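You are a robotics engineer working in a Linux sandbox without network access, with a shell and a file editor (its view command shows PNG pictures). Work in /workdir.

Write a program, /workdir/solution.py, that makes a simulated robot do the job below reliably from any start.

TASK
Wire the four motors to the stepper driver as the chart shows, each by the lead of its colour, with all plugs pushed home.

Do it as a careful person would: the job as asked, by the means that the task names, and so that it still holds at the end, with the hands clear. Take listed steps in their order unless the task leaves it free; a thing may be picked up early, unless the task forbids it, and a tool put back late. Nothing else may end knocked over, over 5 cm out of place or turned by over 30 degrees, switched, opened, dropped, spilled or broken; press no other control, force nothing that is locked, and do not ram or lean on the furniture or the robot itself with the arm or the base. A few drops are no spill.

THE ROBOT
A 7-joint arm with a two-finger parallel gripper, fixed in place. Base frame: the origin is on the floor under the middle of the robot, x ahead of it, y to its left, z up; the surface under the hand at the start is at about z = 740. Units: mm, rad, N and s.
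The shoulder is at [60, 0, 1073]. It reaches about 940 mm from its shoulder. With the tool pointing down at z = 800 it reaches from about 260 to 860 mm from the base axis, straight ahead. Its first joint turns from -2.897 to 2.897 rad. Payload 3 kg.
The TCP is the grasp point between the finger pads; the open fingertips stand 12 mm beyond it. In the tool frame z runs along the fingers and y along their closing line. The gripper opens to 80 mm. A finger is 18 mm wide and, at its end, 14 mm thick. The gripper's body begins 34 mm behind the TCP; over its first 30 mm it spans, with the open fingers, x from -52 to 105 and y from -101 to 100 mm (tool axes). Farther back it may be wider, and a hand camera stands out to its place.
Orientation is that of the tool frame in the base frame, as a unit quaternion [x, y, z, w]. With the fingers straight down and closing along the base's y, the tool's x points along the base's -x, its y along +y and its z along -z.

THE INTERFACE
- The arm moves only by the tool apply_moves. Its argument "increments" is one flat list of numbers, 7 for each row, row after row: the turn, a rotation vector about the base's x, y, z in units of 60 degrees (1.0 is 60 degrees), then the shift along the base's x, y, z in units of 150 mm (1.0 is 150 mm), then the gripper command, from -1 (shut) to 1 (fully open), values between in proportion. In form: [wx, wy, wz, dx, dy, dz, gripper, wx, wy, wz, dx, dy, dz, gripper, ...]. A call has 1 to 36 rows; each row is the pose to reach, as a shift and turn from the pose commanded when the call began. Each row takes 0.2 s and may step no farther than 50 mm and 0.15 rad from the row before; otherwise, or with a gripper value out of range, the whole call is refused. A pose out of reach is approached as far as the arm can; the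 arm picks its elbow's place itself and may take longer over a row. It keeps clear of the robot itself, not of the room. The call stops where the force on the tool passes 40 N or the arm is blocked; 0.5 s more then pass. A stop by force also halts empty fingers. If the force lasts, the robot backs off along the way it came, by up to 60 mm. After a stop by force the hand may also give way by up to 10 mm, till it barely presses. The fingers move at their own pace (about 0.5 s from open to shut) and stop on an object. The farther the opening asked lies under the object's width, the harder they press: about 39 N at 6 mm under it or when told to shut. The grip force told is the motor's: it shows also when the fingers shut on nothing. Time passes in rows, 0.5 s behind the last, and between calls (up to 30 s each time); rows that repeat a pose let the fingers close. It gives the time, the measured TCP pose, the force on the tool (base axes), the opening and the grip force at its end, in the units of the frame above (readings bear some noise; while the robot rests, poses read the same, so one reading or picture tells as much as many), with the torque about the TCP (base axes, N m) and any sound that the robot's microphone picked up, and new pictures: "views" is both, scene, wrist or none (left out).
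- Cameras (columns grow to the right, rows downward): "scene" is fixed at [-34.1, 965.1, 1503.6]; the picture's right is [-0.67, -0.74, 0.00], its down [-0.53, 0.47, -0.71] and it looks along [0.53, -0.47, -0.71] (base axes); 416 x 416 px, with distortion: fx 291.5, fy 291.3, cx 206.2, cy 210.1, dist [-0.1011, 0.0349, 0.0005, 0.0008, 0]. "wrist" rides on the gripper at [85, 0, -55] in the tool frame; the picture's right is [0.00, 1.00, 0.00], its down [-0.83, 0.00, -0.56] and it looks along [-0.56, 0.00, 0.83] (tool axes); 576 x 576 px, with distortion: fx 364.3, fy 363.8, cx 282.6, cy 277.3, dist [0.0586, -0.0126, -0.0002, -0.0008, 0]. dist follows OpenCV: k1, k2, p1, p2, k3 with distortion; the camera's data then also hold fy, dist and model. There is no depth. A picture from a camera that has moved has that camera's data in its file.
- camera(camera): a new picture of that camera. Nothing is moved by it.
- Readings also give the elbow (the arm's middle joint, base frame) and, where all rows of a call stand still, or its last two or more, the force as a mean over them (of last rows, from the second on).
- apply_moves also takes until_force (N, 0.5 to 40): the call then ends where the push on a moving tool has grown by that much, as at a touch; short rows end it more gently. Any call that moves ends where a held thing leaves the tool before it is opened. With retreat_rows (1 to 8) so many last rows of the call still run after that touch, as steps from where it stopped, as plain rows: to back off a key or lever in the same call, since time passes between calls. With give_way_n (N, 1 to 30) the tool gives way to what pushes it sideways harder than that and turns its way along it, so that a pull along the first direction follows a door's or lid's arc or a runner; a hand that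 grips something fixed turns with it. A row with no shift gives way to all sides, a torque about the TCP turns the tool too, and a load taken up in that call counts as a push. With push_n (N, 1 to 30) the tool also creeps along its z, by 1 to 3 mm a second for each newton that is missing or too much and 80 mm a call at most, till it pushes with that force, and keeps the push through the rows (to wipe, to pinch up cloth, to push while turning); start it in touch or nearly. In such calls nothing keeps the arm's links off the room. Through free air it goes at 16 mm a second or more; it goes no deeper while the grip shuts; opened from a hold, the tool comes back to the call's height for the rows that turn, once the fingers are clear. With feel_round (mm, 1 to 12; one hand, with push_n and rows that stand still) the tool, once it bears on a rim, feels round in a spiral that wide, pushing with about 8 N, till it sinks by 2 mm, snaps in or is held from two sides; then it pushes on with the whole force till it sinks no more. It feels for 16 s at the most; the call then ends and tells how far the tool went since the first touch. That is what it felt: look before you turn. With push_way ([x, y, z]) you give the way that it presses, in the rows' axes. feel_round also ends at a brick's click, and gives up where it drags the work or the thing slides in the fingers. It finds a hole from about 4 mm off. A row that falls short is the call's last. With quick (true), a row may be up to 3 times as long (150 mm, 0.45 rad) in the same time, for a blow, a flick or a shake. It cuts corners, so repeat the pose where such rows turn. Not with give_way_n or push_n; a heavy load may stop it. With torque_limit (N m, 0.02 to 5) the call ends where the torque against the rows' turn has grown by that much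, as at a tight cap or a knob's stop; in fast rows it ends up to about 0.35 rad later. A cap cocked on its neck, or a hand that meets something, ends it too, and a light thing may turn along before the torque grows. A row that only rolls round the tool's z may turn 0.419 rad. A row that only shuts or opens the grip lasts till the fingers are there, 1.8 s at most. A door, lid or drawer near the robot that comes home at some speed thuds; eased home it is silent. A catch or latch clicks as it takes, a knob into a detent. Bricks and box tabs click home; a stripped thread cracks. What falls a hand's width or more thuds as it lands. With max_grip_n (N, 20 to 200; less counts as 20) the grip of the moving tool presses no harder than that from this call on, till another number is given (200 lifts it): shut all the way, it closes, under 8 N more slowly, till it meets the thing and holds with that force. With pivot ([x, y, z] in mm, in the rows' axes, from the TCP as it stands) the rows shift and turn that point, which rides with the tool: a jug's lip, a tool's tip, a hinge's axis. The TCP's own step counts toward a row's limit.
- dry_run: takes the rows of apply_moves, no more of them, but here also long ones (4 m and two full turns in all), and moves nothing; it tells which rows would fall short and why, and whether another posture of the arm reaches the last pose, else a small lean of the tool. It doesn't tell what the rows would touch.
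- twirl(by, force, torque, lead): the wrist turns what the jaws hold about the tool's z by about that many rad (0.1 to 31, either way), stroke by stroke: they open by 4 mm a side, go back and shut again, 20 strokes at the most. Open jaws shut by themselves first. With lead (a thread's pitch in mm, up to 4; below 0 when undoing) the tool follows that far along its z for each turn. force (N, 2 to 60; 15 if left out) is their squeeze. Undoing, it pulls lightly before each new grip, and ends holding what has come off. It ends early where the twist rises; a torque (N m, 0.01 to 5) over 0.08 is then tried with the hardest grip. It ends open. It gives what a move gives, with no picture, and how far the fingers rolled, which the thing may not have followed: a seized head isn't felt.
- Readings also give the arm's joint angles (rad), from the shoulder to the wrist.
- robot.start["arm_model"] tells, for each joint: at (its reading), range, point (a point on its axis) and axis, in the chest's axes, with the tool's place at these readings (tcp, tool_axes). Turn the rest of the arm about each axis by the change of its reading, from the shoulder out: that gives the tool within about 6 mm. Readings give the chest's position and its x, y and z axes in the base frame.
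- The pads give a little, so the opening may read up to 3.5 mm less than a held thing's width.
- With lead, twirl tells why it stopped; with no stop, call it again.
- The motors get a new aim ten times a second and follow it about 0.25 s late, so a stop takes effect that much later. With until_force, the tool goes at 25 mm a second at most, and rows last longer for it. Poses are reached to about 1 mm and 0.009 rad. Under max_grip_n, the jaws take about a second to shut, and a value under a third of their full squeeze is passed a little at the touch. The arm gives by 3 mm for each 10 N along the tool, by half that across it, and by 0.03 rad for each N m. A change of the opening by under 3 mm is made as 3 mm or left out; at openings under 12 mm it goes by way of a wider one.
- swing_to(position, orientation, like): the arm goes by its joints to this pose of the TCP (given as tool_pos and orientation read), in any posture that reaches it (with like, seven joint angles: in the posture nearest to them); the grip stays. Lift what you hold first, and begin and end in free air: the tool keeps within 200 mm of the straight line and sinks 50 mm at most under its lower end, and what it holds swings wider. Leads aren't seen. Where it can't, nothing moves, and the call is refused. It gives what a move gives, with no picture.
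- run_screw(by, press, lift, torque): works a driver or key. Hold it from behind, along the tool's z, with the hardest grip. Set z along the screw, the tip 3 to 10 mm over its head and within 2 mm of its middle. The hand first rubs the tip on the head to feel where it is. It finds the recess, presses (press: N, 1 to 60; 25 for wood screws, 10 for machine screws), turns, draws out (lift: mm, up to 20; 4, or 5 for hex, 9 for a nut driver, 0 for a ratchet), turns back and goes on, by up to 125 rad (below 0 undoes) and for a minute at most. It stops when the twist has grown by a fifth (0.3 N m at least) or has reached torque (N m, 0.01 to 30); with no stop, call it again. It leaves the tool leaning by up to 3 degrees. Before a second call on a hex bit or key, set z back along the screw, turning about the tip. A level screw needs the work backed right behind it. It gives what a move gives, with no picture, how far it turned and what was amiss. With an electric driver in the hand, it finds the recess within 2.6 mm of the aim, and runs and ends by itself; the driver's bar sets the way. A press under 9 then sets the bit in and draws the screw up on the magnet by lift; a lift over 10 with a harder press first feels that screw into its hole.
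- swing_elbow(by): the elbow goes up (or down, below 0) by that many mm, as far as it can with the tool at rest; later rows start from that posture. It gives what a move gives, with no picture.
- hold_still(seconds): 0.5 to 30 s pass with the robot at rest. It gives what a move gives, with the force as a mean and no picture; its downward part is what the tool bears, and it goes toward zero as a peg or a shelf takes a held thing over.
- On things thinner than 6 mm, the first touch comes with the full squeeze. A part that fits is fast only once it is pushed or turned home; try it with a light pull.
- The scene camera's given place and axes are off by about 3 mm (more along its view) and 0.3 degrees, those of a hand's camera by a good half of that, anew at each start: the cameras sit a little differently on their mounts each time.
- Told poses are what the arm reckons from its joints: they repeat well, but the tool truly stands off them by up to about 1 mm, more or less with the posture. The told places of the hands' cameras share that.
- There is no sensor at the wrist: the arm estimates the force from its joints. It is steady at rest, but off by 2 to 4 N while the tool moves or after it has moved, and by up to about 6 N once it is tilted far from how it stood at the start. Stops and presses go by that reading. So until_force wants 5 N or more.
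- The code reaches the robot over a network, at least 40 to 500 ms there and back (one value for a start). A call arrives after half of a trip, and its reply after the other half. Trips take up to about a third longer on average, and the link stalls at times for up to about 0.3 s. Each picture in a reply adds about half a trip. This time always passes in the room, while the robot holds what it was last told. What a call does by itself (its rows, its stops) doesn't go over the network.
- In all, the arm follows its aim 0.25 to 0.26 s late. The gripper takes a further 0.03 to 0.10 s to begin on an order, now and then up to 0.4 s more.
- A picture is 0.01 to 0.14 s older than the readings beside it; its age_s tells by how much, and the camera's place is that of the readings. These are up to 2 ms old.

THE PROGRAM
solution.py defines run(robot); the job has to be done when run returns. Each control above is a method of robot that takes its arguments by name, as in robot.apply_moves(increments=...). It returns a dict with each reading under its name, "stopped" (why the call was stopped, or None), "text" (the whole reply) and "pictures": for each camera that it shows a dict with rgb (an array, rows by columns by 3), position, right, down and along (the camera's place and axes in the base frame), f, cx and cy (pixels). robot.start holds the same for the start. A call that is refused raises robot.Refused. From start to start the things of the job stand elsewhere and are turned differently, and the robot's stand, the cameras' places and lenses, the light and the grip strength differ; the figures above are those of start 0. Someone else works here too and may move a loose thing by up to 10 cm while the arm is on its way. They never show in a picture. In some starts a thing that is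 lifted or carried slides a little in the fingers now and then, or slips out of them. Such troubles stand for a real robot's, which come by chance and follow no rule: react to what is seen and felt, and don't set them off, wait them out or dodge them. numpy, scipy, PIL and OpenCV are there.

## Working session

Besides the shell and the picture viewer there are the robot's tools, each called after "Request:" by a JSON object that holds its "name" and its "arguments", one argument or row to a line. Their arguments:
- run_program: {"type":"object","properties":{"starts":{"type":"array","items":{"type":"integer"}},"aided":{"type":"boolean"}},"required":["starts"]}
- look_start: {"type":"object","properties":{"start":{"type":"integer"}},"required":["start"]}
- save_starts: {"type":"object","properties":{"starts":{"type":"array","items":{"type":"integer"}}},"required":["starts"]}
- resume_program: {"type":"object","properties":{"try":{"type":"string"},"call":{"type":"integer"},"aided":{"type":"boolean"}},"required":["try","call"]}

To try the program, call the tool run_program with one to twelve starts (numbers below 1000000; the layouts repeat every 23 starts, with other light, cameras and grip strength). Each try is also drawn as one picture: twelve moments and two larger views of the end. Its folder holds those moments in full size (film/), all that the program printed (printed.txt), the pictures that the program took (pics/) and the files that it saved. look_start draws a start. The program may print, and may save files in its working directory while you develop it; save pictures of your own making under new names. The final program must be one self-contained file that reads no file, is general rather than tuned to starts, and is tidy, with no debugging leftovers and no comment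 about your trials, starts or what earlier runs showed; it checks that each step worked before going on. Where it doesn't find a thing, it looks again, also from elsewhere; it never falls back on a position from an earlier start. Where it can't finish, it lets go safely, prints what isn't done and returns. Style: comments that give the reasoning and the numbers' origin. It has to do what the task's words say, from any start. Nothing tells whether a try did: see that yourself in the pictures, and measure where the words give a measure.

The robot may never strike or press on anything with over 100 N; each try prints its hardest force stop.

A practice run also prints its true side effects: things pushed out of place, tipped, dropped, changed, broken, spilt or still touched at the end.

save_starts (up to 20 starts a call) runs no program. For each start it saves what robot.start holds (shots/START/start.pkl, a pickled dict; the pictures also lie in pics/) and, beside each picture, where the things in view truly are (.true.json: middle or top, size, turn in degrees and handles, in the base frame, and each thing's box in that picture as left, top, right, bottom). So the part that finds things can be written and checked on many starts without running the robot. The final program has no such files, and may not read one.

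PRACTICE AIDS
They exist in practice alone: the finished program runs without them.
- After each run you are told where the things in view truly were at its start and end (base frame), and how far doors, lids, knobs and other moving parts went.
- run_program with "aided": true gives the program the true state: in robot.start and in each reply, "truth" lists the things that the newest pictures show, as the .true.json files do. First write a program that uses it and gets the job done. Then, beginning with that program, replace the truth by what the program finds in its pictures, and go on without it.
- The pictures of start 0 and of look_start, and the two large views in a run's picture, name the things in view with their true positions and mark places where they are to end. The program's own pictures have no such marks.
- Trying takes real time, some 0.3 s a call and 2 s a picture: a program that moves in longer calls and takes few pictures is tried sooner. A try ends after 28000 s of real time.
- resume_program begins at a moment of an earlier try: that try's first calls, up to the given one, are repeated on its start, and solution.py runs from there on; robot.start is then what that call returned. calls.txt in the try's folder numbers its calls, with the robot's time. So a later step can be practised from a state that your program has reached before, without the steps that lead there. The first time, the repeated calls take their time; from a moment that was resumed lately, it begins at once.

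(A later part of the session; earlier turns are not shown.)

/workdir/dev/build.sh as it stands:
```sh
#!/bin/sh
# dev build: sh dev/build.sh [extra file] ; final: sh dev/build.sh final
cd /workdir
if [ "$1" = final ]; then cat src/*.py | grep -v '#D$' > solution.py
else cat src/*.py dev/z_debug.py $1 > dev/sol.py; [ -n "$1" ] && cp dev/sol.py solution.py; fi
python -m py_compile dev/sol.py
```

```bash
cd /workdir; sh dev/build.sh final; python -m py_compile solution.py && wc solution.py; sed -n 1,420p solution.py
```

```text
 1381  9139 71401 solution.py
import cv2
import numpy as np
from scipy.optimize import least_squares
from scipy.spatial.transform import Rotation

UP = np.array([0.0, 0.0, 1.0])
BENCH_Z = 740.0                      # from the robot's description

# The rig (two motors, the driver, two motors, screwed down in one row) in its own frame:
# u to the right along the row, v from the common front plane to the back, h above the bench.
# Sizes are measured on the parts; where the rig stands is always taken from pictures.
SOCKET_U = np.array([-275.0, -185.0, -75.0, -25.0, 25.0, 75.0, 185.0, 275.0])
SOCKET_NAMES = ["motor X", "motor Y", "driver Y", "driver X", "driver Z", "driver E", "motor Z", "motor E"]
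SOCKET_H = 32.0
MOTOR_U = SOCKET_U[[0, 1, 6, 7]]
COLOURS = ["red", "green", "blue", "yellow"]
CABLE_LENGTH = 410.0                 # between a lead's two plugs

GRIP_PITCH = 12.0                    # degrees; leaning back so, the palm stays off the driver's top edge
GRIP_BACK = 3.5                      # TCP behind the body's middle: the fingers end 4 mm before the socket
CARRY_H = 62.0                       # TCP height at which a held plug passes over the plugged cables
TRAVEL_H = 110.0                     # TCP height that clears the whole rig (the motor shafts end at 86)
HANG_H = 435.0                       # TCP height at which the far plug of a hanging lead touches the bench
HOME_GAP = 2.0                       # a plug counts as home within this; the pictures tell it to about 1 mm
RIM_GAP = 9.5                        # a 13 mm nose that is stopped farther out than this is on the socket's rim
# Where (u, v) plugs may be laid: the hand can turn there without meeting the rig, the cable still lies on the
# bench, and the bench's left edge and the things at its right end are 20 mm or more away.
LAYING_AREA = np.arange(-375, 366, 10), np.arange(-170, -89, 10)


def unit(a):
    return a / np.linalg.norm(a, axis=-1, keepdims=True)


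def turn(rotvec):
    return Rotation.from_rotvec(rotvec).as_matrix()


def heading(yaw):
    return np.array([np.cos(yaw), np.sin(yaw), 0.0])


def wrap(angle):
    return (angle + np.pi) % (2 * np.pi) - np.pi


def grid(*axes):
    return np.stack(np.meshgrid(*axes, indexing="ij"), -1).reshape(-1, len(axes)).astype(float)


def sample(image, pixels):
    """Bilinear look-up of an image at pixel places of any shape."""
    flat = np.asarray(pixels, np.float32).reshape(-1, 2)
    count = len(flat)
    flat = np.pad(flat, ((0, -count % 1024), (0, 0))).reshape(-1, 1024, 2)
    out = cv2.remap(image, flat, None, cv2.INTER_LINEAR, borderMode=cv2.BORDER_REPLICATE)
    return out.reshape((-1,) + image.shape[2:])[:count].reshape(pixels.shape[:-1] + image.shape[2:])


class Rig:
    """The rig's frame: origin on the bench below the middle of the driver's front."""

    def __init__(self, origin, yaw):
        self.origin, self.yaw = np.array(origin, float), yaw
        self.v = heading(yaw)
        self.u = np.cross(self.v, UP)
        self.axes = np.stack([self.u, self.v, UP], 1)

    def world(self, uvh):
        return self.origin + np.asarray(uvh, float) @ self.axes.T

    def local(self, point):
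        return (point - self.origin) @ self.axes

    def mouth(self, index):
        return self.world([SOCKET_U[index], 0, SOCKET_H])


class View:
    """One picture with its camera's geometry."""

    def __init__(self, picture, mount=None):
        self.rgb = np.asarray(picture["rgb"], np.float32)
        self.size = self.rgb.shape[1::-1]
        self.told_position = np.array(picture["position"], float)
        a, _, b = np.linalg.svd(np.array([picture["right"], picture["down"], picture["along"]], float))
        self.told_axes = a @ b
        self.focal = np.array([picture["f"], picture.get("fy", picture["f"])])
        self.centre = np.array([picture["cx"], picture["cy"]])
        self.dist = np.array(picture.get("dist", np.zeros(5)), float)
        self.remount(np.zeros(6) if mount is None else mount)

    def remount(self, mount):
        """Correct the told camera by a shift (mm) and a turn (rad), both in its own axes."""
        self.position = self.told_position + mount[:3] @ self.told_axes
        self.axes = turn(mount[3:]) @ self.told_axes

    def project(self, points):
        q = (points - self.position) @ self.axes.T
        depth = np.maximum(q[..., 2], 1e-3)
        x, y = q[..., 0] / depth, q[..., 1] / depth
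        k1, k2, p1, p2, k3 = self.dist
        r2 = np.minimum(x * x + y * y, 2.0)      # the lens model only holds within the picture
        gain = 1 + r2 * (k1 + r2 * (k2 + r2 * k3))
        bent = np.stack([x * gain + 2 * p1 * x * y + p2 * (r2 + 2 * x * x),
                         y * gain + p1 * (r2 + 2 * y * y) + 2 * p2 * x * y], -1)
        return np.clip(bent * self.focal + self.centre, -1e4, 1e4)

    def inside(self, pixels, margin=2):
        return np.all((pixels > margin) & (pixels < np.array(self.size) - 1 - margin), -1)

    def on_plane(self, pixels, point, normal):
        """Where the rays through these pixels meet a plane."""
        matrix = np.array([[self.focal[0], 0, self.centre[0]], [0, self.focal[1], self.centre[1]], [0, 0, 1]])
        flat = cv2.undistortPoints(np.asarray(pixels, float).reshape(-1, 1, 2), matrix, self.dist).reshape(-1, 2)
        rays = np.c_[flat, np.ones(len(flat))] @ self.axes
        return self.position + rays * ((point - self.position) @ normal / (rays @ normal))[:, None]


def tool_axes(yaw, pitch=0.0, roll=0.0):
    """Tool orientation with the camera behind the fingers, looking along yaw.

    pitch (degrees) leans the fingertips forward, roll (degrees) turns the hand about the heading.
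    """
    ahead = heading(yaw)
    left = np.cross(UP, ahead)
    z = -UP * np.cos(np.radians(pitch)) + ahead * np.sin(np.radians(pitch))
    return turn(ahead * np.radians(roll)) @ np.stack([np.cross(left, z), left, z], 1)


class Arm:
    """Moves to absolute poses. The robot's rows count from the last commanded pose, so that is tracked."""

    def __init__(self, robot):
        self.robot, self.reply, self.opening = robot, robot.start, 80.0
        self.heard, self.stopped = "", None
        self.anchor()

    @property
    def position(self):
        return np.array(self.reply["tool_pos"], float)

    @property
    def axes(self):
        return Rotation.from_quat(self.reply["orientation"]).as_matrix()

    @property
    def force(self):
        return np.array(self.reply.get("mean force", self.reply["force"]), float)

    @property
    def width(self):
        return self.reply["grip_width"]

    def anchor(self):
        """In free air, and after a stop, the tool stands where it was told."""
        self.aim, self.aim_axes = self.position, self.axes

    def move(self, position=None, axes=None, opening=None, step=40.0, rest=1, ease=False, pressing=False, **options):
        """Go straight to a pose, step mm a row, and rest there for some rows. False if it stopped or fell short.

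        With ease it starts and ends slowly, so that a hanging lead doesn't swing.
        """
        start, start_axes = self.aim, self.aim_axes
        shift = np.zeros(3) if position is None else position - start
        spin = Rotation.from_matrix(np.eye(3) if axes is None else axes @ start_axes.T).as_rotvec()
        self.opening = self.opening if opening is None else opening
        count = int(np.ceil(max(np.linalg.norm(shift) / step, np.linalg.norm(spin) / 0.13, 1e-6) * (1.5 if ease else 1)))
        shares = np.minimum(np.arange(1, count + rest + 1) / count, 1.0)
        if ease:
            shares = shares ** 2 * (3 - 2 * shares)
        self.heard, done = "", 0.0
        for batch in np.array_split(shares, (len(shares) + 35) // 36):        # a call has 36 rows at most
            rows = [np.r_[share * spin / (np.pi / 3), share * shift / 150, self.opening / 40 - 1] for share in batch - done]
            self.reply = self.robot.apply_moves(increments=np.ravel(rows).tolist(), **options)
            self.heard += str(self.reply.get("heard", ""))
            self.stopped, done = self.reply["stopped"], batch[-1]
            if self.stopped:
                break
        self.aim, self.aim_axes = start + shift, turn(spin) @ start_axes
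        if self.stopped or not pressing:
            self.anchor()
        return not self.stopped and np.linalg.norm(self.aim - start - shift) < 8

    def swing(self, position, axes, like):
        """Go to a pose by the joints, in the posture nearest to like."""
        orientation = Rotation.from_matrix(axes).as_quat().tolist()
        try:
            self.reply = self.robot.swing_to(position=position.tolist(), orientation=orientation, like=like)
        except self.robot.Refused:
            self.reply = self.robot.swing_elbow(by=200)
        self.stopped = self.reply["stopped"]
        self.anchor()

def search_rig(views, centre, half, step, yaws):
    """Best place and heading of the rig on a grid, by its look from afar.

    The driver (220 x 68 x 62) is dark and cold, the motors are grey, and bright warm wood lies on all four
    sides. The worst of the four sides counts, so that a dark stripe or a box at an edge doesn't pass.
    """
    offsets = np.arange(-half - 450, half + 450, step)
    count = len(offsets)
    floor = grid(centre[0] + offsets, centre[1] + offsets, [BENCH_Z])
    warmth, light = {}, {}
    for h in (0, 8, 32, 54):
        total, seen = np.zeros((len(floor), 2), np.float32), np.zeros(len(floor), np.float32)
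        for view in views:
            log = np.log(cv2.GaussianBlur(view.rgb, (0, 0), 1.0) + 12)
            cues = np.stack([3 * np.clip(log[..., 0] - log[..., 2], -0.1, 0.5), log[..., 1]], -1)
            pixels = view.project(floor + h * UP)
            visible = view.inside(pixels)
            total += sample(cues, pixels) * visible[:, None]
            seen += visible
        warmth[h], light[h] = np.where(seen > 0, total.T / np.maximum(seen, 1), np.nan)
    driver = grid(np.linspace(-102, 102, 13), [8, 60])
    motors = grid(np.r_[MOTOR_U - 12, MOTOR_U + 12], [14, 55])
    sides = [grid(np.arange(-300, 301, 40), [-45]), grid(np.arange(-300, 301, 40), [150]),
             grid([-345], [-20, 0, 20]), grid([345], [-20, 0, 20])]
    reach = np.linalg.norm(floor[:, :2], axis=1)
    allowed = (np.abs(floor[:, :2] - centre[:2]).max(1) <= half) & (reach > 400) & (reach < 1000)
    best = -np.inf, None
    for yaw in yaws:
        frame = Rig([0, 0, 0], yaw)
        cells = np.flatnonzero(allowed & (floor @ frame.v > 0.75 * reach))     # the sockets face the robot
        if not len(cells):
            continue

        def mean(layer, points):
            shifts = np.round(points @ frame.axes[:2, :2].T / step).astype(int) @ [count, 1]
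            values = layer[cells[:, None] + shifts]
            known = np.isfinite(values).sum(1)
            return np.where(known > 0.6 * len(points), np.nansum(values, 1) / np.maximum(known, 1), np.nan)

        wood = np.array([mean(warmth[0], side) + mean(light[0], side) for side in sides])
        dark = np.mean([mean(warmth[h], driver) + mean(light[h], driver) for h in (8, 32, 54)], 0)
        grey = np.mean([mean(warmth[h], motors) for h in (8, 32)], 0) - mean(warmth[0], sides[0])
        score = np.nan_to_num(0.5 * (wood.min(0) + wood.mean(0)) - dark - 0.5 * grey, nan=-np.inf)
        k = np.argmax(score)
        if score[k] > best[0]:
            best = score[k], Rig(floor[cells[k]], yaw)
    return best[1]


def find_rig(views, near=None):
    """Search all that is within reach (or the surroundings of an earlier find), then refine. None if unseen."""
    near = near or search_rig(views, np.zeros(2), 1000, 10, np.radians(np.arange(-180, 180, 4)))
    return near and search_rig(views, near.origin, 80, 5, near.yaw + np.radians(np.arange(-8, 9, 1.0)))

# Stroke ends (u, h) of the printed letters, from the letter's middle. They are 10 mm high and stand
# 20 mm above the driver's sockets and 20 mm below the motors'.
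LETTERS = {"X": [(-3.6, -5, 3.6, 5), (-3.6, 5, 3.6, -5)],
           "Y": [(-3.6, 5, 0, -0.6), (3.6, 5, 0, -0.6), (0, -0.6, 0, -5)],
           "Z": [(-3.3, 4.2, 3.0, 4.2), (2.7, 3.8, -2.8, -3.8), (-3.2, -4.2, 3.3, -4.2)],
           "E": [(-3.05, -4.2, -3.05, 4.2), (-3, 4.2, 3.1, 4.2), (-3, 0, 2.8, 0), (-3, -4.2, 3.4, -4.2)]}
FACE_STEP = 0.4                      # mm per pixel of the straightened front


def socket_template(index, letter=True):
    """How a socket looks on the straightened front: (us, hs, grey), with us, hs counted from its middle."""
    kind, name = SOCKET_NAMES[index].split()
    side = 1 if kind == "driver" else -1
    us = np.arange(-25, 26) * FACE_STEP
    hs = side * np.arange(-18, 68 if letter else 19) * FACE_STEP
    u, h = np.meshgrid(us, hs)

    def inked(distance):
        return np.clip(0.5 - distance / FACE_STEP, 0, 1)

    hole = inked(np.maximum(np.abs(u) - 6.45, np.abs(h) - 4.45))
    rim = inked(np.maximum(np.abs(u) - 7.2, np.abs(h) - 5.2)) - hole
    point = np.stack([u, h - 20 * side], -1)
    distance = np.full(u.shape, np.inf)
    for stroke in LETTERS[name]:
        a, b = np.array(stroke[:2], float), np.array(stroke[2:], float)
        along = np.clip((point - a) @ (b - a) / ((b - a) @ (b - a)), 0, 1)
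        distance = np.minimum(distance, np.linalg.norm(point - a - along[..., None] * (b - a), axis=-1))
    text = inked(np.maximum(distance - 0.9, np.abs(point[..., 1]) - 5))
    grey = 0.15 * hole + 0.7 * rim + text if kind == "driver" else -0.8 * hole - 0.1 * rim - text
    return us, hs, cv2.GaussianBlur(grey.astype(np.float32), (0, 0), 1.0)


def socket_map(view, rig, index, reach, letter=True):
    """Match of one socket at each shift (du, dh) up to reach mm on the front plane: (dus, dhs, scores)."""
    us, hs, template = socket_template(index, letter)
    pad = int(reach / FACE_STEP)
    du, dh = us[1] - us[0], hs[1] - hs[0]
    u, h = np.meshgrid(us[0] + du * np.arange(-pad, len(us) + pad), hs[0] + dh * np.arange(-pad, len(hs) + pad))
    pixels = view.project(rig.world(np.stack([SOCKET_U[index] + u, 0 * u, SOCKET_H + h], -1)))
    patch = cv2.GaussianBlur(sample(view.rgb, pixels).mean(-1), (0, 0), 0.8)
    scores = cv2.matchTemplate(patch, template, cv2.TM_CCOEFF_NORMED)
    outside = cv2.matchTemplate((~view.inside(pixels)).astype(np.float32), np.ones_like(template), cv2.TM_CCORR)
    shifts = np.arange(-pad, pad + 1)
    return du * shifts, dh * shifts, np.where(outside < 0.5, scores, 0).astype(np.float32)


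def sight_socket(view, rig, index, reach, letter=True):
    """The point of the front plane at which a socket's middle is seen, or None."""
    dus, dhs, scores = socket_map(view, rig, index, reach, letter)
    row, column = np.unravel_index(np.argmax(scores), scores.shape)
    if scores[row, column] < 0.68 or min(row, column) == 0 or max(row, column) == len(dus) - 1:
        return None

    def peak(values, k, line):
        a, b, c = line[k - 1:k + 2]
        return values[k] + (values[1] - values[0]) * 0.5 * (a - c) / min(a - 2 * b + c, -1e-6)

    return rig.world([SOCKET_U[index] + peak(dus, column, scores[row]), 0,
                      SOCKET_H + peak(dhs, row, scores[:, column])])


def vote_rig(views, rig):
    """Shift and turn the coarse rig till most sockets are seen where it puts them."""
    trials = grid(np.arange(-45, 46, 1.5), np.arange(-36, 37, 2.0), np.radians(np.arange(-5, 5.1, 0.4)))
    votes = np.zeros(len(trials))
    for view in views:
        eye = rig.local(view.position)
        for index, u in enumerate(SOCKET_U):
            if not view.inside(view.project(rig.mouth(index)), -30):
                continue
            dus, dhs, scores = socket_map(view, rig, index, 70)
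            true = np.c_[trials[:, 0] + u * np.cos(trials[:, 2]), trials[:, 1] + u * np.sin(trials[:, 2]),
                         np.full(len(trials), SOCKET_H)]
            seen = eye + (true - eye) * (eye[1] / (eye[1] - true[:, 1]))[:, None]
            cells = np.c_[(seen[:, 0] - u - dus[0]) / (dus[1] - dus[0]),
                          (seen[:, 2] - SOCKET_H - dhs[0]) / (dhs[1] - dhs[0])]
            votes += sample(cv2.dilate(np.maximum(scores, 0) ** 3, np.ones((7, 7))), cells)
    du, dv, dyaw = trials[np.argmax(votes)]
    return Rig(rig.world([du, dv, 0]), rig.yaw + dyaw)


def calibrate(views, rig):
    """Fit the rig's pose and the hand camera's mounting error to the sockets seen from several sides.

    Returns (rig, mount), or None where too few sockets agree.
    """
    rig, mount = vote_rig(views, rig), np.zeros(6)
    for reach in (7, 4):
        sights = []
        for view in views:
            for index in range(8):
                point = sight_socket(view, rig, index, reach)
                if point is not None:
                    sights.append((view, index, view.project(point)))
        if len(sights) < 8 or len({index for _, index, _ in sights}) < 6:
            return None

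        def misses(x):
            trial = Rig(x[:3], x[3])
            for view in views:
                view.remount(x[4:])
            seen = [view.project(trial.mouth(index)) - pixel for view, index, pixel in sights]
            # Spreads: 0.7 px for a sight; the mount is told to be off by about 2 mm and 0.2 degrees.
            return np.r_[np.ravel(seen) / 0.7, (x[2] - BENCH_Z) / 0.6, x[4:7] / 1.5, x[7:] / 0.003]

        fit = least_squares(misses, np.r_[rig.origin, rig.yaw, mount], loss="soft_l1",
                            x_scale=np.r_[1, 1, 1, 0.003, 1, 1, 1, 0.003, 0.003, 0.003])
        errors = 0.7 * np.abs(misses(fit.x)[:2 * len(sights)])
        rig, mount = Rig(fit.x[:3], fit.x[3]), fit.x[4:]
    return (rig, mount) if np.median(errors) < 1.5 else None


# Each lead's colour against the wood, as a direction (degrees) in the plane of log(R/G), log(B/G), with the
# distances at which it begins to count and counts fully. Ratios to the wood cancel exposure and colour cast.
HUES = [(2, 0.25, 0.6), (209, 0.22, 0.55), (130, 0.42, 0.75), (275, 0.32, 0.68)]


def wood_tint(view, rig):
    pixels = view.project(rig.world(grid(np.arange(-300, 300, 10), np.arange(-260, -40, 10), [0])))
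    return np.median(np.log(sample(view.rgb, pixels[view.inside(pixels)]) + 8), 0)


def chroma(rgb, wood):
    log = np.log(cv2.GaussianBlur(rgb, (0, 0), 0.6) + 8) - wood
    return (log[..., 0] - log[..., 1]) + 1j * (log[..., 2] - log[..., 1])


def colour_shares(tint, gain=1.0):
    """For each pixel, how surely (0 to 1) it has each of the four colours."""
    shares = []
    for angle, low, high in HUES:
        off = np.abs(np.angle(tint * np.exp(-1j * np.radians(angle)), deg=True))
        shares.append(np.clip((gain * np.abs(tint) - low) / (high - low), 0, 1) * np.clip((40 - off) / 14, 0, 1))
    return np.stack(shares, -1).astype(np.float32)


class HandView(View):
    """A picture of the hand camera, with the leads' colours marked and the fingers left out."""

    def __init__(self, picture, mount, wood, opening):
        super().__init__(picture, mount)
        self.shares = colour_shares(chroma(self.rgb, wood))
        self.gap = opening / 2 / 103             # the pads' ends are about 103 mm deep in the view

    def sees(self, pixels):
        slope = (pixels - self.centre) / self.focal
        return self.inside(pixels) & ((slope[..., 1] < 0.26) | (np.abs(slope[..., 0]) < self.gap - 0.015))

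    def held_edge(self, colour):
        """The picture row from which on a held plug fills the gap between the pads."""
        x, y = self.centre.astype(int)
        widths = (self.shares[y - 27:y + 190, x - 45:x + 46, colour] > 0.35).sum(1)
        return np.argmax(widths >= 0.78 * np.percentile(widths, 80))


def read_chart(view, rig, wood):
    """The colour of the wire at each of the eight sockets, from left to right, or None.

    The chart draws motors and driver in their true order, with a U-shaped wire below each pair of sockets.
    So a picture row through the wires' upper ends crosses eight thin strokes, two of each colour.
    """
    tint = chroma(view.rgb, wood)
    paper = [np.roll(tint, shift, 1) for shift in (-7, 7)]
    plain = (np.abs(paper[0] - paper[1]) < 0.2) & (np.abs(paper[0] - (-0.08 + 0.15j)) < 0.3)
    strokes = colour_shares(tint - 0.5 * (paper[0] + paper[1]) + (-0.08 + 0.15j), 1.3) * plain[..., None]
    votes = {}
    for row in range(view.size[1]):
        middle = view.on_plane([[view.centre[0], row]], rig.world([0, 200, 0]), rig.v)
        if not 80 < rig.local(middle)[0, 2] < 450:       # it stands about 200 mm behind the sockets
            continue
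        found = []
```

```bash
cd /workdir; sed -n 420,800p solution.py
```

```text
        found = []
        for colour in range(4):
            edges = np.flatnonzero(np.diff(np.r_[0, strokes[row, :, colour] > 0.5, 0]))
            found += [((a + b) / 2, colour) for a, b in edges.reshape(-1, 2)]
        order = tuple(colour for _, colour in sorted(found, reverse=True))    # the camera is upside down
        if sorted(order) == [0, 0, 1, 1, 2, 2, 3, 3]:
            votes[order] = votes.get(order, 0) + 1
    for order in sorted(votes, key=votes.get, reverse=True):
        pairs = [[SOCKET_NAMES[k].split()[0] for k in range(8) if order[k] == colour] for colour in range(4)]
        if votes[order] >= 4 and all(sorted(pair) == ["driver", "motor"] for pair in pairs):
            return order
    return None


def ring(x, radius):
    angles = np.linspace(0, 2 * np.pi, 16, endpoint=False)
    return np.c_[np.full(16, x), radius * np.cos(angles), radius * np.sin(angles)]


# A plug in its own frame (x toward the nose, y across its wide side): a bevelled body of 24 x 15 x 14 mm,
# a metal nose of 13 x 12 x 8 mm before it, a cone of 10 mm behind it, and then the cable, 4.4 mm thick.
SIGNS = grid([-1, 1], [-1, 1], [-1, 1])
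BODY = np.concatenate([SIGNS * ([12, 7.5, 7] - 1.4 * (1 - np.eye(3)[k])) for k in range(3)])
NOSE = SIGNS * [6.5, 6, 4] + [18.5, 0, 0]
CONE = np.concatenate([ring(-12, 5.6), ring(-22, 3.5)])
CABLE = np.concatenate([ring(-21, 3), ring(-34, 4)])
BODY_FRONT, NOSE_TIP = 12.0, 25.0


class Plug:
    """A plug's colour and pose: the middle of its body, and its axes as columns."""

    def __init__(self, colour, position, axes, score=0.0):
        self.colour, self.position, self.axes, self.score = colour, np.array(position, float), axes, score

    @property
    def yaw(self):
        return np.arctan2(self.axes[1, 0], self.axes[0, 0])

    @property
    def rise(self):
        return np.degrees(np.arcsin(self.axes[2, 0]))

    @property
    def roll(self):
        return np.degrees(np.arctan2(self.axes[2, 1], self.axes[2, 2]))

    def world(self, points):
        return self.position + np.asarray(points, float) @ self.axes.T

    def moved(self, change):
        """Shifted and turned by six numbers in its own axes."""
        return Plug(self.colour, self.world(change[:3]), self.axes @ turn(change[3:]), self.score)


PLAN_U, PLAN_V = np.arange(-480, 640, 1.0), np.arange(-380, 50, 1.0)     # the bench before the rig, in mm cells


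def plan(view, rig):
    """The colours in a picture, laid out on the bench at the height of a lying plug's middle."""
    pixels = view.project(rig.world(grid(PLAN_U, PLAN_V, [7]))).reshape(len(PLAN_U), len(PLAN_V), 2)
    return sample(view.shares, pixels) * view.sees(pixels)[..., None]


def spot_plugs(shares, rig, colour):
    """Rough poses of all that looks like a plug of this colour in a plan, best first.

    A plug is a blob much wider than a cable, with the cone at one end and nothing coloured beside it.
    """
    own = shares[..., colour].copy()
    covered = np.maximum(own, 0.6 * shares.max(-1))          # another lead may lie across it
    blob = cv2.blur(covered, (11, 11)) * (cv2.blur(own, (15, 15)) > 0.4)
    blob[:, PLAN_V > 25] = 0
    body = grid(np.arange(-10, 11, 2.5), np.arange(-6, 7, 2))
    tail = np.concatenate([grid(np.arange(-20, -13, 2), [-2, 0, 2]), grid(np.arange(-32, -22, 2), [0])])
    flanks = np.concatenate([grid(np.arange(-10, 11, 4), [-13, 13]), grid(np.arange(-32, -21, 3), [-8, 8])])
    nose = grid([17, 20, 23], [-4, -2, 0, 2, 4])
    yaws = np.radians(np.arange(0, 360, 6))
    spins = np.stack([np.c_[np.cos(yaws), np.sin(yaws)], np.c_[-np.sin(yaws), np.cos(yaws)]], 1)
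    found = []
    for _ in range(10):
        cell = np.array(np.unravel_index(np.argmax(blob), blob.shape))
        if blob[tuple(cell)] < 0.72:
            break
        cells = cell + grid(np.arange(-10, 11, 2), np.arange(-10, 11, 2))

        def mean(layer, points):
            return sample(layer, (cells[:, None, None] + points @ spins)[..., ::-1]).mean(-1)

        score = 0.6 * mean(covered, body) + 0.4 * mean(covered, tail) - 0.5 * mean(own, flanks) - 0.4 * mean(own, nose)
        k, j = np.unravel_index(np.argmax(score), score.shape)
        for centre in (cell, cells[k]):
            cv2.circle(blob, (int(centre[1]), int(centre[0])), 11, 0, -1)
        position = rig.world([PLAN_U[0] + cells[k, 0], PLAN_V[0] + cells[k, 1], 7])
        found.append(Plug(colour, position, turn(UP * (rig.yaw - np.pi / 2 + yaws[j])), score[k, j]))
    return distinct([plug for plug in found if plug.score > 0.55], 15)


def distinct(plugs, apart):
    """The best plugs, without the doubles that lie nearer than apart."""
    kept = []
    for plug in sorted(plugs, key=lambda plug: -plug.score):
        if all(np.linalg.norm(plug.position - other.position) > apart for other in kept):
            kept.append(plug)
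    return kept


def outline(view, plug):
    """Points (in the plug's frame) on the outline of its coloured parts, with their outward picture normals."""
    parts = [BODY, CONE, CABLE]
    if (view.position - plug.position) @ plug.axes[:, 0] > BODY_FRONT:
        parts.append(NOSE)                                   # seen from the front, it hides some of the body
    flat = [view.project(plug.world(part)).astype(np.float32) for part in parts]
    hulls = [cv2.convexHull(pixels, returnPoints=False).ravel() for pixels in flat]
    points, normals = [], []
    for k in (0, 1):
        for a, b in zip(hulls[k], np.roll(hulls[k], -1)):
            edge = flat[k][b] - flat[k][a]
            length = np.linalg.norm(edge)
            count = int(min(length / 2.5 + 0.5, 40))
            for share in (np.arange(count) + 0.5) / max(count, 1):
                pixel = tuple(map(float, flat[k][a] + share * edge))
                if all(cv2.pointPolygonTest(flat[j][hulls[j]], pixel, True) < -1.5 for j in range(len(parts)) if j != k):
                    points.append(parts[k][a] + share * (parts[k][b] - parts[k][a]))
                    normals.append([edge[1] / length, -edge[0] / length])
    return np.reshape(points, (-1, 3)), np.reshape(normals, (-1, 2))


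def find_edges(view, colour, pixels, normals, reach):
    """How far out along each normal the colour ends (px; nan where it doesn't within reach)."""
    steps = np.arange(-reach - 3, reach + 3.1, 0.5)
    line = pixels[:, None] + steps[:, None] * normals[:, None]
    share, rgb = sample(view.shares, line)[..., colour], sample(view.rgb, line)
    drop = sum(np.roll(share, k, 1) - np.roll(share, -k, 1) for k in (2, 3, 4, 5)) / 4
    k = 6 + np.argmax((drop * (1 - 0.35 * np.abs(steps) / reach))[:, 6:-6], 1)
    rows = np.arange(len(pixels))
    # The colour share is not linear in the blur, so the exact place is taken halfway in the plain values.
    window = rgb[rows[:, None], k[:, None] + np.arange(-5, 6)]
    contrast = window[:, 0] - window[:, -1]
    inner = np.einsum("ijk,ik->ij", window - window[:, -1:], contrast) / ((contrast ** 2).sum(1)[:, None] + 1)
    place = steps[k] + 0.5 * (np.clip(inner, 0, 1).sum(1) - 5.5)
    return np.where((drop[rows, k] > 0.35) & view.inside(line[rows, k]), place, np.nan)


def fit_plug(views, guess, spreads, reaches=(12, 8, 5, 3, 2)):
    """Fit a plug's outline to the pictures. spreads (3 mm, 3 degrees) tell how far it may be off the guess.

    The result's score is the share of the outline that lies on an edge, in the worst of the views.
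    """
    spreads = np.r_[spreads[:3], np.radians(spreads[3:])]
    change = np.zeros(6)
    for reach in reaches:
        plug, edges = guess.moved(change), []
        for view in views:
            points, normals = outline(view, plug)
            if len(points) < 10:
                return Plug(guess.colour, guess.position, guess.axes)
            pixels = view.project(plug.world(points))
            out = find_edges(view, plug.colour, pixels, normals, reach)
            edges.append((view, points, normals, pixels + out[:, None] * normals))

        def misses(x):
            trial = guess.moved(x)
            return [((view.project(trial.world(points)) - target) * normals).sum(1)
                    for view, points, normals, target in edges]

        scale = max(0.5, reach / 5)
        for _ in range(3):                                   # Gauss-Newton steps that discount stray edges
            miss = np.concatenate(misses(change))
            known = np.isfinite(miss)
            slope = np.stack([np.concatenate(misses(change + 1e-3 * spreads * row)) - miss for row in np.eye(6)], 1)
            slope, miss = slope[known] / 1e-3, miss[known]
            weight = 1 / (1 + (miss / scale) ** 2) / (2 * scale) ** 2
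            change -= spreads * np.linalg.solve(slope.T * weight @ slope + np.eye(6),
                                                slope.T * weight @ miss + change / spreads)
    plug = guess.moved(change)
    plug.score = min(np.mean(np.abs(miss) < 1.2) for miss in misses(change))
    return plug



def measure_plug(views, rough, rig):
    """A loose plug's pose from two close pictures, or None if they don't show it near the rough pose."""
    spreads = [8, 8, 6, 12, 10, 15]
    fits = [fit_plug(views, rough, spreads)]
    if fits[0].score < 0.7:
        # It may lean on another lead or hang in the air: start again from where the two sight lines meet.
        guesses = [rough]
        seen = [[plug for plug in spot_plugs(plan(view, rig), rig, rough.colour)
                 if np.linalg.norm(plug.position - rough.position) < 45] for view in views]
        if all(seen):
            rays = [unit(plugs[0].position - view.position) for plugs, view in zip(seen, views)]
            across = [np.eye(3) - np.outer(ray, ray) for ray in rays]
            point = np.linalg.solve(sum(across), sum(matrix @ view.position for matrix, view in zip(across, views)))
            guesses += [Plug(rough.colour, point, plugs[0].axes) for plugs in seen]
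        fits += [fit_plug(views, guess.moved([0, 0, 2, roll, tilt, 0]), spreads) for guess in guesses
                 for roll, tilt in ((0, 0), (0.5, 0), (-0.5, 0), (0, 0.4), (0, -0.4))]
    best = max(fits, key=lambda fit: fit.score)
    return best if best.score > 0.45 else None


def under_loop(sockets, places, margin):
    """Whether places (u, v) lie in, or within a margin of, the loop that a wired lead will form."""
    left, right = SOCKET_U[sockets]
    half = (right - left) / 2
    depth = 22 + np.sqrt(max((CABLE_LENGTH / 2) ** 2 - half ** 2, 0))
    return (np.abs((places - [left + half, 0]) / [half + margin, depth + margin]) ** 2.5).sum(-1) < 1


def widen(mask, radius):
    return cv2.distanceTransform((~mask).astype(np.uint8), cv2.DIST_L2, 3) <= radius


def pieces(mask):
    """The connected parts of a mask as numbers from 1 on, without specks of under 40 square mm."""
    _, labels, stats, _ = cv2.connectedComponentsWithStats(mask.astype(np.uint8))
    return np.where(stats[labels, cv2.CC_STAT_AREA] >= 40, labels, 0)


class Bench:
    """Where the leads lie, from pictures taken from above."""

    def __init__(self, views, plans, rig):
        self.views = views
        self.plugs = [distinct([plug for shares in plans for plug in spot_plugs(shares, rig, colour)], 18)
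                      for colour in range(4)]
        self.crossings = set()               # (upper, lower) colours
        masks = np.zeros((4, len(PLAN_U), len(PLAN_V)), bool)
        for shares in plans:
            parts = [pieces((shares[..., colour] > 0.35) & (PLAN_V < 0)) for colour in range(4)]
            masks |= np.array(parts) > 0
            self.crossings |= self.find_crossings(parts)
        self.distances = [cv2.distanceTransform((~mask).astype(np.uint8), cv2.DIST_L2, 3) for mask in masks]

    @staticmethod
    def find_crossings(parts):
        """A lead lies on another where it fills a break in it. At a flat angle the break is up to 50 mm long."""
        found = set()
        for lower, labels in enumerate(parts):
            own = labels > 0
            count, near = len(np.unique(labels[own])), widen(own, 25)
            for upper in range(4):
                if upper != lower and count > 1:
                    joined = pieces(own | widen(parts[upper] > 0, 3) & near)
                    if len(np.unique(joined[own])) < count:
                        found.add((upper, lower))
        return found

    def covered(self, colour):
        return any(lower == colour for _, lower in self.crossings)

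    def distance(self, colour, places):
        """From places (u, v) to the nearest part of a lead."""
        return sample(self.distances[colour], (places - [PLAN_U[0], PLAN_V[0]])[..., ::-1])

    def crowding(self, colour, places):
        """By how many mm other leads reach into the room that the fingers need round a plug at these places."""
        return sum(np.maximum(38 - self.distance(other, places), 0) for other in range(4) if other != colour)


def shown_at(views, points):
    """For each point and colour: whether all pictures that see the point show it there, and whether any does."""
    least, most = np.ones(points.shape[:-1] + (4,)), np.zeros(points.shape[:-1] + (4,))
    for view in views:
        pixels = view.project(points)
        shares, visible = sample(view.shares, pixels), view.sees(pixels)[..., None]
        least, most = np.where(visible, np.minimum(least, shares), least), np.maximum(most, shares * visible)
    return np.minimum(least, most) > 0.4, most > 0.4


def trace_cable(views, plug, length):
    """Follow the cable from the plug's cone in steps of 5 mm: (point, heading toward the plug) for each."""
    point, yaw, trail = plug.world([-22, 0, 0]), plug.yaw, []
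    bends = np.radians(np.arange(-24, 25, 3))
    for _ in range(int(length / 5)):
        point = point - UP * min(max(0.6, 0.12 * (point[2] - BENCH_Z)), point[2] - BENCH_Z - 2.2)    # it sinks to the bench
        ways = np.array([-heading(yaw + bend) for bend in bends])
        probes = point + ways[:, None] * np.array([4, 7, 10, 13, 16])[:, None]
        support, seen = np.zeros(len(bends)), 0
        for view in views:
            pixels = view.project(probes)
            if view.sees(pixels).all():
                shares = sample(view.shares, pixels)
                support += np.maximum(shares[..., plug.colour], 0.4 * shares.max(-1)).mean(1)
                seen += 1
        if not seen or support.max() < 0.3 * seen:
            break
        yaw += np.average(bends, weights=np.maximum(support - 0.8 * support.max(), 0))
        point = point - 5 * heading(yaw)
        trail.append((point, yaw))
    return trail


# The rig as boxes (middle u, half width, front v, top h): driver, its fins, and each motor's socket block,
# body and shaft. All reach back to v = 70.
RIG_BOXES = np.array([(0, 110, 0, 62), (0, 110, 13, 70)]
                     + [(u,) + box for u in MOTOR_U for box in ((22, 0, 46), (24, 22, 67), (10, 35, 86))])


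def hits_rig(rig, position, axes, opening):
    """Whether the hand comes within 2.5 mm of the rig: fingers, their slanting links and the palm."""
    half = opening / 2
    side = np.concatenate([grid([-9, 9], [half, half + 7, half + 14], [12, 0, -10]),
                           grid([-11, 11], [half + 14, half + 28], [-22]),
                           grid([-18, 18], np.arange(0, 101, 10), [-36]), grid([-36], [0, 20, 40], [-44])])
    u, v, h = rig.local(position + np.concatenate([side, side * [1, -1, 1]]) @ axes.T).T[..., None]
    middle, width, front, top = RIG_BOXES.T
    return np.any((np.abs(u - middle) < width + 2.5) & (v > front - 2.5) & (v < 72) & (h < top + 2.5))


def wrist_turn(position, yaw):
    """The hand's heading from the arm's plane, in degrees; the last joint allows -115 to 210."""
    return np.degrees(wrap(yaw - np.arctan2(position[1], position[0]) - 0.83) + 0.83)


def wrist_limited(position, yaw, low=-105, high=195):
    """The heading nearest to yaw that keeps the last joint off its stops."""
    now = wrist_turn(position, yaw)
    return yaw + np.radians(np.clip(now, low, high) - now)


def tip_depth(pitch):
    """How far below the TCP the fingertips' lowest edge stands (12 mm long, 18 mm wide)."""
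    return 12 * np.cos(np.radians(pitch)) + 9 * abs(np.sin(np.radians(pitch)))


class Grasp:
    """A way to take a lead at a point, back mm behind its plug's middle, where it runs along yaw.

    The hand may be twisted off that line (the jaws then square the plug) or rolled, to keep the palm off
    the rig. Only a nearly straight grasp of the body is true enough to be carried on into a socket.
    """

    def __init__(self, point, back, yaw, twist, pitch, roll, tip_h, opening, cost):
        self.back, self.pitch, self.opening, self.tip_h, self.cost = back, pitch, opening, tip_h, cost
        self.yaw, self.reversed, self.on_cable = yaw + twist, abs(twist) > 2, back > 22
        self.true = abs(twist) < 0.25 and not roll and 0 < back < 10
        self.axes = tool_axes(self.yaw, pitch, roll)
        lean = np.sin(np.radians(roll))
        self.position = (np.r_[point[:2], BENCH_Z + tip_h + tip_depth(pitch) + (opening / 2 + 14) * abs(lean)]
                         - 10 * lean * heading(self.yaw + np.pi / 2))

    def hindrance(self, views, plug, others):
        """What other leads, and the lead's own other leg, add to the cost.

        A cable that is shut in with the plug would be carried off and torn from its socket. Under a finger it
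        only gives way, and fingertips that stay 6 mm over the bench pass over it. Another plug stops the finger.
        """
        reach = self.opening / 2 + 15
        cells = grid(np.arange(-10, 11, 2.5), np.linspace(-reach, reach, 25), [2.5, 9, 15, 21, 28, 36])
        points = self.position * [1, 1, 0] + cells @ [heading(self.yaw), heading(self.yaw + np.pi / 2), UP] + BENCH_Z * UP
        between, lying, met = np.abs(cells[:, 1]) < self.opening / 2, cells[:, 2] < 5, cells[:, 2] > self.tip_h - 2
        in_all, in_any = shown_at(views, points)
        surely, maybe = (np.delete(shown, plug.colour, -1).any(-1) for shown in (in_all, in_any))
        twin = in_all[:, plug.colour] & ~between & met & (cells[:, 2] < 12)
        cost = (surely * met * np.where(between, 0.5, np.where(lying, 0.3, 0.04))).sum() + 0.3 * twin.sum()
        if self.on_cable:                    # the tips must reach the bench, and the jaws can't feel a second cable
            cost += 3 * (maybe & (cells[:, 2] < 16) | twin).sum()
        for other in others:
            along, across, _ = ((points[lying & ~between] - other.position) @ other.axes).T
            if other.position[2] + 7 > BENCH_Z + self.tip_h:         # its cone holds the cable up for 10 mm more
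                cost += min(1.5 * np.sum((-32 < along) & (along < 24) & (np.abs(across) < np.where(along > -18, 7, 4))), 20)
        return cost


def list_grasps(views, plug, others, rig):
    """All grasps of a plug that the wrist allows and that keep clear of the rig, cheapest first."""
    grasps = []
    under = max(rig.local(plug.position)[2] - 7, 0)
    pitch = np.clip(GRIP_PITCH + plug.rise, 0, 28) if abs(plug.rise) > 5 else GRIP_PITCH
    for tip_h, depth_cost in ((under + 2, 0), (max(under + 2, 6), 1)):
        for twist, opening, twist_cost in [(0, 30, 0), (0, 22, 0.5)] + [
                (sense * twist, opening, cost) for sense in (-1, 1) for twist, opening, cost in
                ((0.2, 26, 2), (0.4, 30, 5), (0.6, 33, 7))]:
            for back, back_cost in ((GRIP_BACK - 7 * abs(twist), 0), (GRIP_BACK + 3.5, 1.5)):
                for roll in (0, -12, 12) if not depth_cost else (0,):
                    # Rolled jaws shut higher up on the plug, the more so the wider they were.
                    grasps.append(Grasp(plug.world([-back, 0, 0]), back, plug.yaw, twist, pitch, roll, tip_h - abs(roll) / 10,
                                        opening, depth_cost + twist_cost + back_cost + abs(roll) * opening / 45))
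        grasps.append(Grasp(plug.world([3, 0, 0]), -3, plug.yaw, 0, 0, 0, tip_h, 22, 6 + depth_cost))
        grasps.append(Grasp(plug.position, 0, plug.yaw, np.pi, 0, 0, tip_h, 26, 7 + depth_cost))
```

```bash
cd /workdir; sed -n 800,1100p solution.py
```

```text
        grasps.append(Grasp(plug.position, 0, plug.yaw, np.pi, 0, 0, tip_h, 26, 7 + depth_cost))
    for k, (point, yaw) in enumerate(trace_cable(views, plug, 160)):
        for twist, opening, cost in ((0, 22, 12), (0, 15, 13), (0.4, 26, 13), (-0.4, 26, 13), (0.8, 31, 14),
                                     (-0.8, 31, 14), (np.pi, 22, 15)):
            grasps.append(Grasp(point, 27 + 5 * k, yaw, twist, 0, 0, 0.8, opening, cost + 0.2 * k))
    grasps = [grasp for grasp in grasps if -105 < wrist_turn(grasp.position, grasp.yaw) < 195
              and not hits_rig(rig, grasp.position, grasp.axes, grasp.opening)]
    for grasp in grasps:
        grasp.cost += grasp.hindrance(views, plug, others)
    return sorted(grasps, key=lambda grasp: grasp.cost)


class Hold:
    """A plug in the fingers: its pose in the tool frame, and where its edge shows in the hand camera."""

    def __init__(self, plug, arm, edge=0):
        self.colour, self.score, self.edge = plug.colour, plug.score, edge
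        self.offset, self.axes = (plug.position - arm.position) @ arm.axes, arm.axes.T @ plug.axes

    def plug(self, arm):
        return Plug(self.colour, arm.position + arm.axes @ self.offset, arm.axes @ self.axes)

    def slid_since(self, earlier):
        """The limits are what a socket's mouth forgives. 5 px of the edge are about 1.5 mm; a brighter
        background alone moves it to later rows, so more is allowed that way."""
        along, _, up = (self.offset - earlier.offset) @ earlier.axes
        return (abs(along) > 2.5 or abs(up) > 1.5 or self.score < earlier.score - 0.18
                or not -5 < self.edge - earlier.edge < 10)

    def tool_for(self, plug):
        """The tool pose that brings the held plug to this pose."""
        axes = plug.axes @ self.axes.T
        return plug.position - axes @ self.offset, axes


class Hand:
    """What the hand can do at the rig: look, take a lead, carry it, lay it down and plug it in."""

    def __init__(self, robot):
        self.robot, self.arm = robot, Arm(robot)
        self.camera = (robot.start["pictures"]["wrist"]["position"] - self.arm.position) @ self.arm.axes
        self.rig = self.mount = self.wood = self.chart = None

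    # Moving and looking

    def rise(self):
        lack = BENCH_Z + TRAVEL_H - self.arm.position[2]
        if lack > 6:
            self.arm.move(self.arm.position + lack * UP, rest=0)

    def travel(self, position, axes, step=40.0, ease=False, **options):
        """A straight move, but a large turn of the hand goes the way that the last joint allows."""
        arm = self.arm
        turns = [wrist_turn(p, np.arctan2(-a[0, 1], a[1, 1])) for p, a in ((arm.aim, arm.aim_axes), (position, axes))]
        if abs(turns[1] - turns[0]) > 130:
            middle = (arm.aim + position) / 2
            halfway = tool_axes(np.arctan2(middle[1], middle[0]) + np.radians(np.mean(turns)), GRIP_PITCH)
            if not arm.move(middle, halfway, step=step, ease=ease, rest=0):
                return False
        return arm.move(position, axes, step=step, ease=ease, **options)

    def unwind(self, rig):
        """High moves can flip the shoulder against its stop, and the rig's left end is then out of reach."""
        first, _, third = self.arm.reply["joint angles"][:3]
        if abs(first) > 2.4 or abs(third) > 0.9:
            position, axes = rig.world([0, -130, 260]), tool_axes(rig.yaw, -22)
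            bearing = np.arctan2(position[1], position[0])
            self.arm.move(np.r_[self.arm.position[:2], position[2]], rest=0)
            self.travel(position, axes, opening=80)
            self.arm.swing(position, axes, [bearing, 0.3, 0, 1.8, 0, 0.7, bearing - rig.yaw])     # elbow up, in line

    def picture(self):
        if "wrist" not in self.arm.reply.get("pictures", {}):
            self.arm.move(views="wrist")
        return self.arm.reply["pictures"]["wrist"]

    def view(self):
        return HandView(self.picture(), self.mount, self.wood, self.arm.width)

    def aim_camera(self, place, yaw, pitch):
        """Take a picture with the hand camera at this place. Wide open, the fingers hide least."""
        axes = tool_axes(yaw, pitch)
        self.rise()
        self.travel(place - axes @ self.camera, axes, opening=80, rest=2, views="wrist")
        return self.picture()

    def look(self, place, yaw, pitch):
        self.aim_camera(place, yaw, pitch)
        return self.view()

    def look_around(self, plug):
        """Two close pictures of a plug, from behind it and 90 mm apart."""
        yaw = wrist_limited(plug.position, plug.yaw, -95, 95)
        middle = np.r_[plug.position[:2], BENCH_Z + 180] - 65 * heading(yaw)
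        return [self.look(middle + side * heading(yaw + np.pi / 2), yaw, -8) for side in (-45, 45)]

    # Getting to know the rig

    def measure_rig(self, rig):
        """From a rough pose of the rig: read the chart, then measure the sockets. False if they aren't there."""
        over = View(self.aim_camera(rig.world([0, -190, 450]), rig.yaw, -20))
        rig = find_rig([over], rig)
        if rig is None:
            return False
        self.wood = wood_tint(over, rig)
        for place, pitch in (([0, -150, 380], 25), ([0, -110, 300], 40), ([40, -220, 330], 35)):
            self.chart = read_chart(View(self.aim_camera(rig.world(place), rig.yaw, pitch)), rig, self.wood)
            if self.chart is not None:
                break
        else:
            return False                     # without the chart behind it, this isn't the rig: stay high
        self.unwind(rig)
        stations = [(280, -150, 0.6, 14), (150, -190, 0, 20), (0, -200, 0, 24), (-150, -190, 0, 20), (-280, -150, -0.6, 14)]
        views = [View(self.aim_camera(rig.world([u, v, 140]), rig.yaw + yaw, pitch)) for u, v, yaw, pitch in stations]
        self.rig, self.mount = calibrate(views, rig) or (None, None)
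        return self.rig is not None

    def locate_rig(self):
        """Find the rig in the scene camera or, failing that, from high up on both sides of the start."""
        start = self.arm.position
        views = [View(self.robot.start["pictures"]["scene"])]
        for swings in ((), (0, -0.5, 0.5), (0.25, -0.25, -0.9)):
            if swings:
                bearings = np.arctan2(start[1], start[0]) + np.array(swings)
                views = [View(self.aim_camera(420 * heading(yaw) + (BENCH_Z + 520) * UP, yaw, -10)) for yaw in bearings]
                views.append(View(self.robot.camera(camera="scene")["pictures"]["scene"]))
            rig = find_rig(views)
            if rig is not None and self.measure_rig(rig):
                return True
        return False

    def seat(self, index, gap=0.0, mouth=None):
        """The pose of a plug that lacks gap mm from being home in this socket."""
        mouth = self.rig.mouth(index) if mouth is None else mouth
        return Plug(self.chart[index], mouth - self.rig.v * (BODY_FRONT + gap), turn(UP * self.rig.yaw))

    def gap_at(self, index, view):
        """How far the plug in this socket stands out from home (mm); infinite if none is seen there."""
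        fits = [fit_plug([view], self.seat(index, gap), [4, 1, 0.5, 1, 1.5, 1.5], (8, 5, 3, 2)) for gap in (0, 7)]
        best = max(fits, key=lambda fit: fit.score)
        gap = -self.rig.local(best.world([BODY_FRONT, 0, 0]))[1]
        return gap if best.score > 0.5 and gap < NOSE_TIP - BODY_FRONT else np.inf

    # Taking, carrying and putting down

    def close_on(self, grasp, plug):
        """Go down to a grasp and shut the fingers. False, with the fingers open, if it came out wrong."""
        arm = self.arm
        above = np.r_[grasp.position[:2], max(BENCH_Z + 62, grasp.position[2] + 30)]
        self.travel(np.r_[above[:2], BENCH_Z + TRAVEL_H - 10], grasp.axes, opening=grasp.opening, rest=0)
        if not arm.move(above, grasp.axes, rest=2, views="wrist") or np.linalg.norm(arm.position - above) > 3:
            return False
        check = fit_plug([self.view()], plug, [3, 3, 0.3, 1, 1, 3], (8, 5, 3, 2))
        if not grasp.on_cable and (check.score < 0.4 * plug.score or np.linalg.norm(check.position - plug.position) > 4):
            return False                     # it has been moved since it was measured
        arm.move(grasp.position, step=10, until_force=9)
        if arm.position[2] > grasp.position[2] + 3:
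            return False
        arm.move(opening=0, rest=3, views="wrist")
        # The pads give, so the 15 mm body and the 4.4 mm cable read a little less.
        if (1 < arm.width < 5 if grasp.on_cable else 10.5 < arm.width < 16):
            return True
        arm.move(opening=grasp.opening, rest=2)
        return False

    def measure_hold(self, hold):
        """Measure the held plug in the newest picture. The jaws fix its sides, but it may slide and tip."""
        view, guess = self.view(), hold.plug(self.arm)
        fit = fit_plug([view], guess, [3, 1.5, 1.2, 0.7, 2.5, 0.7], (10, 6, 4, 3, 2))
        return Hold(fit, self.arm, view.held_edge(hold.colour))

    def first_hold(self, plug):
        """The jaws have centred and squared the plug; along and up it is where it lay."""
        arm = self.arm
        left = arm.axes[:, 1]
        ahead = unit(plug.axes[:, 0] - left * (plug.axes[:, 0] @ left) if abs(plug.rise) > 5 else np.cross(left, UP))
        position = plug.position - left * ((plug.position - arm.position) @ left)
        return self.measure_hold(Hold(Plug(plug.colour, position, np.stack([ahead, left, np.cross(ahead, left)], 1)), arm))

    def still_holding(self):
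        return not self.arm.stopped and self.arm.width > 1

    def lift_off(self):
        """Back away from the rig's front and up to the carrying height."""
        u, v, h = self.rig.local(self.arm.position)
        if v > -65 and not self.arm.move(self.rig.world([u, v - 5, max(h, 22)]), step=20, rest=0):
            return False
        self.arm.move(self.rig.world([u, min(v, -70), CARRY_H]), step=20, rest=0)
        return self.still_holding()

    def carry(self, position, axes):
        """Carry a plug just over the other leads, and stop above a place. False if it was lost or snagged."""
        if self.lift_off():
            self.travel(np.r_[position[:2], BENCH_Z + CARRY_H], axes, step=25, rest=0)
        return self.still_holding()

    def hoist(self, far, near):
        """Lift a lead by its left plug till it hangs free, and lay it out as a U from the place far to near.

        The hanging plug comes to lie pointing against the hand's way, so the hand first moves away from the
        rig and then turns round. It sinks as fast as it moves on, so the cable neither piles up nor drags.
        A lead that falls springs back into a U 200 mm long, so the way keeps well inside the bench's edges.
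        """
        rig = self.rig
        if not self.lift_off():
            return False
        top = rig.world([np.clip(rig.local(self.arm.position)[0], -200, 200), -115, 0])
        away = np.radians(np.interp(far[0] - near[0], [70, 230], [170, 125]))       # a wide U has slanting legs
        yaw = wrist_limited(rig.world([*far, 0]), rig.yaw + away, high=190)
        landing = rig.world([*far, 0]) + 40 * heading(yaw)
        drawn = landing + 120 * heading(yaw)
        bend = rig.world([near[0] + 15, rig.local(drawn)[1] - 15, 0])
        # Facing the robot, the hand leans the other way: that brings the wrist nearer and within reach.
        route = [(top, HANG_H + 60, rig.yaw, GRIP_PITCH), (landing, HANG_H + 60, yaw, -8), (landing, HANG_H, yaw, -8),
                 (drawn, HANG_H - 105, yaw, 0), (bend, 180, (rig.yaw + yaw) / 2, GRIP_PITCH),
                 (rig.world([*near, 0]), CARRY_H, rig.yaw, GRIP_PITCH)]
        for leg, (point, height, facing, pitch) in enumerate(route):
            self.travel(np.r_[point[:2], BENCH_Z + height], tool_axes(facing, pitch),
                        step=38 if leg < 2 else 25, ease=leg < 2, rest=3 if leg == 1 else 0)
            if not self.still_holding():
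                return False
        return True

    def let_go(self, opening=26):
        self.arm.move(opening=opening, rest=3)
        self.rise()

    def put_down(self, grasp, place, roll=0):
        """Lay the held plug at a place (u, v), pointing at the rig. With roll it is tipped over as it is let go."""
        arm = self.arm
        position = self.rig.world([place[0], place[1] - min(grasp.back, 60), 1.5 + tip_depth(grasp.pitch)])
        yaw = wrist_limited(position, self.rig.yaw + np.pi * grasp.reversed)
        if self.carry(position, tool_axes(yaw, grasp.pitch)):
            if roll:                         # the rolled palm needs the height
                arm.move(arm.position + 3 * UP, tool_axes(yaw, GRIP_PITCH, roll))
            elif arm.move(position + 20 * UP, step=20, rest=0):
                arm.move(position, step=10, until_force=7)
        self.let_go(40 if roll else min(grasp.opening, 26))

    def draw_out(self, grasp):
        """A plug that could only be reached by its cable is hemmed in: draw it back along the bench first."""
        self.arm.move(self.arm.position + 5 * UP, rest=0)
        u, v, h = self.rig.local(self.arm.position + 45 * heading(grasp.yaw) * (1 if grasp.reversed else -1))
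        self.arm.move(self.rig.world([u, np.clip(v, -260, -70), h]), step=12, rest=0)

    # Plugging

    def line_up(self, hold, index, wary):
        """Bring the held plug before a socket and measure both in one picture: (hold, mouth), or None.

        If wary, a plug that has slid in the fingers isn't tried: it is better laid down and taken anew.
        """
        position, axes = hold.tool_for(self.seat(index, 56))
        if not self.carry(position, axes):
            return None
        arrived = self.arm.move(*hold.tool_for(self.seat(index, 48)), step=15, rest=2, views="wrist")
        if not arrived or self.arm.width < 10:
            return None
        now = self.measure_hold(hold)
        if wary and now.slid_since(hold):
            return None
        mouth = sight_socket(self.view(), self.rig, index, 4, SOCKET_NAMES[index].startswith("driver"))
        mouth = self.rig.mouth(index) if mouth is None else mouth
        return (now, mouth) if self.arm.move(*now.tool_for(self.seat(index, 17, mouth)), step=12) else None

    def press(self, index, hold, mouth):
        """Push the held plug straight in: how many mm it lacks by the hand's place, and whether it snapped."""
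        arm, snapped = self.arm, False

        def advance(depth, **options):
            arm.move(*hold.tool_for(self.seat(index, depth, mouth + self.rig.axes @ offset)), pressing=True, **options)
            return -self.rig.local(hold.plug(arm).world([BODY_FRONT, 0, 0]))[1]

        # The mouth's chamfer forgives about 1 mm, so a nose that meets the rim is tried that much to each side.
        for offset in ([0, 0, 0], [0, 0, 1], [0, 0, -1], [1, 0, 0], [-1, 0, 0]):
            if any(offset):
                advance(17, step=12)
            gap = advance(7.5, step=2.5, until_force=12)
            if arm.width < 10:
                return np.inf, False
            if gap < RIM_GAP or not arm.stopped:
                for depth in (-5, -9):       # the arm and the pads give under the push, so it aims beyond the seat
                    gap, snapped = advance(depth, step=2, rest=2, until_force=30), "snap" in arm.heard
                    if snapped or arm.stopped:
                        break
                break
        arm.move(arm.position, arm.axes)     # take the push off
        return gap, snapped


class Job(Hand):
    """The order of the work. Each step begins with a fresh look at the bench, so that a plug that has
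    slipped, been moved or come out again is simply dealt with where it now is."""

    def __init__(self, robot):
        super().__init__(robot)
        self.bench, self.order = None, []
        self.gaps = np.full(8, np.inf)       # how far each socket's plug lacks from home
        self.steps, self.shifts, self.lifts, self.misses = np.zeros((4, 4), int)     # counts for each colour
        self.jams = np.zeros(8, int)         # for each socket: how often a nose didn't enter
        self.silent = np.zeros(8, int)       # and how often its plug went in without a snap
```

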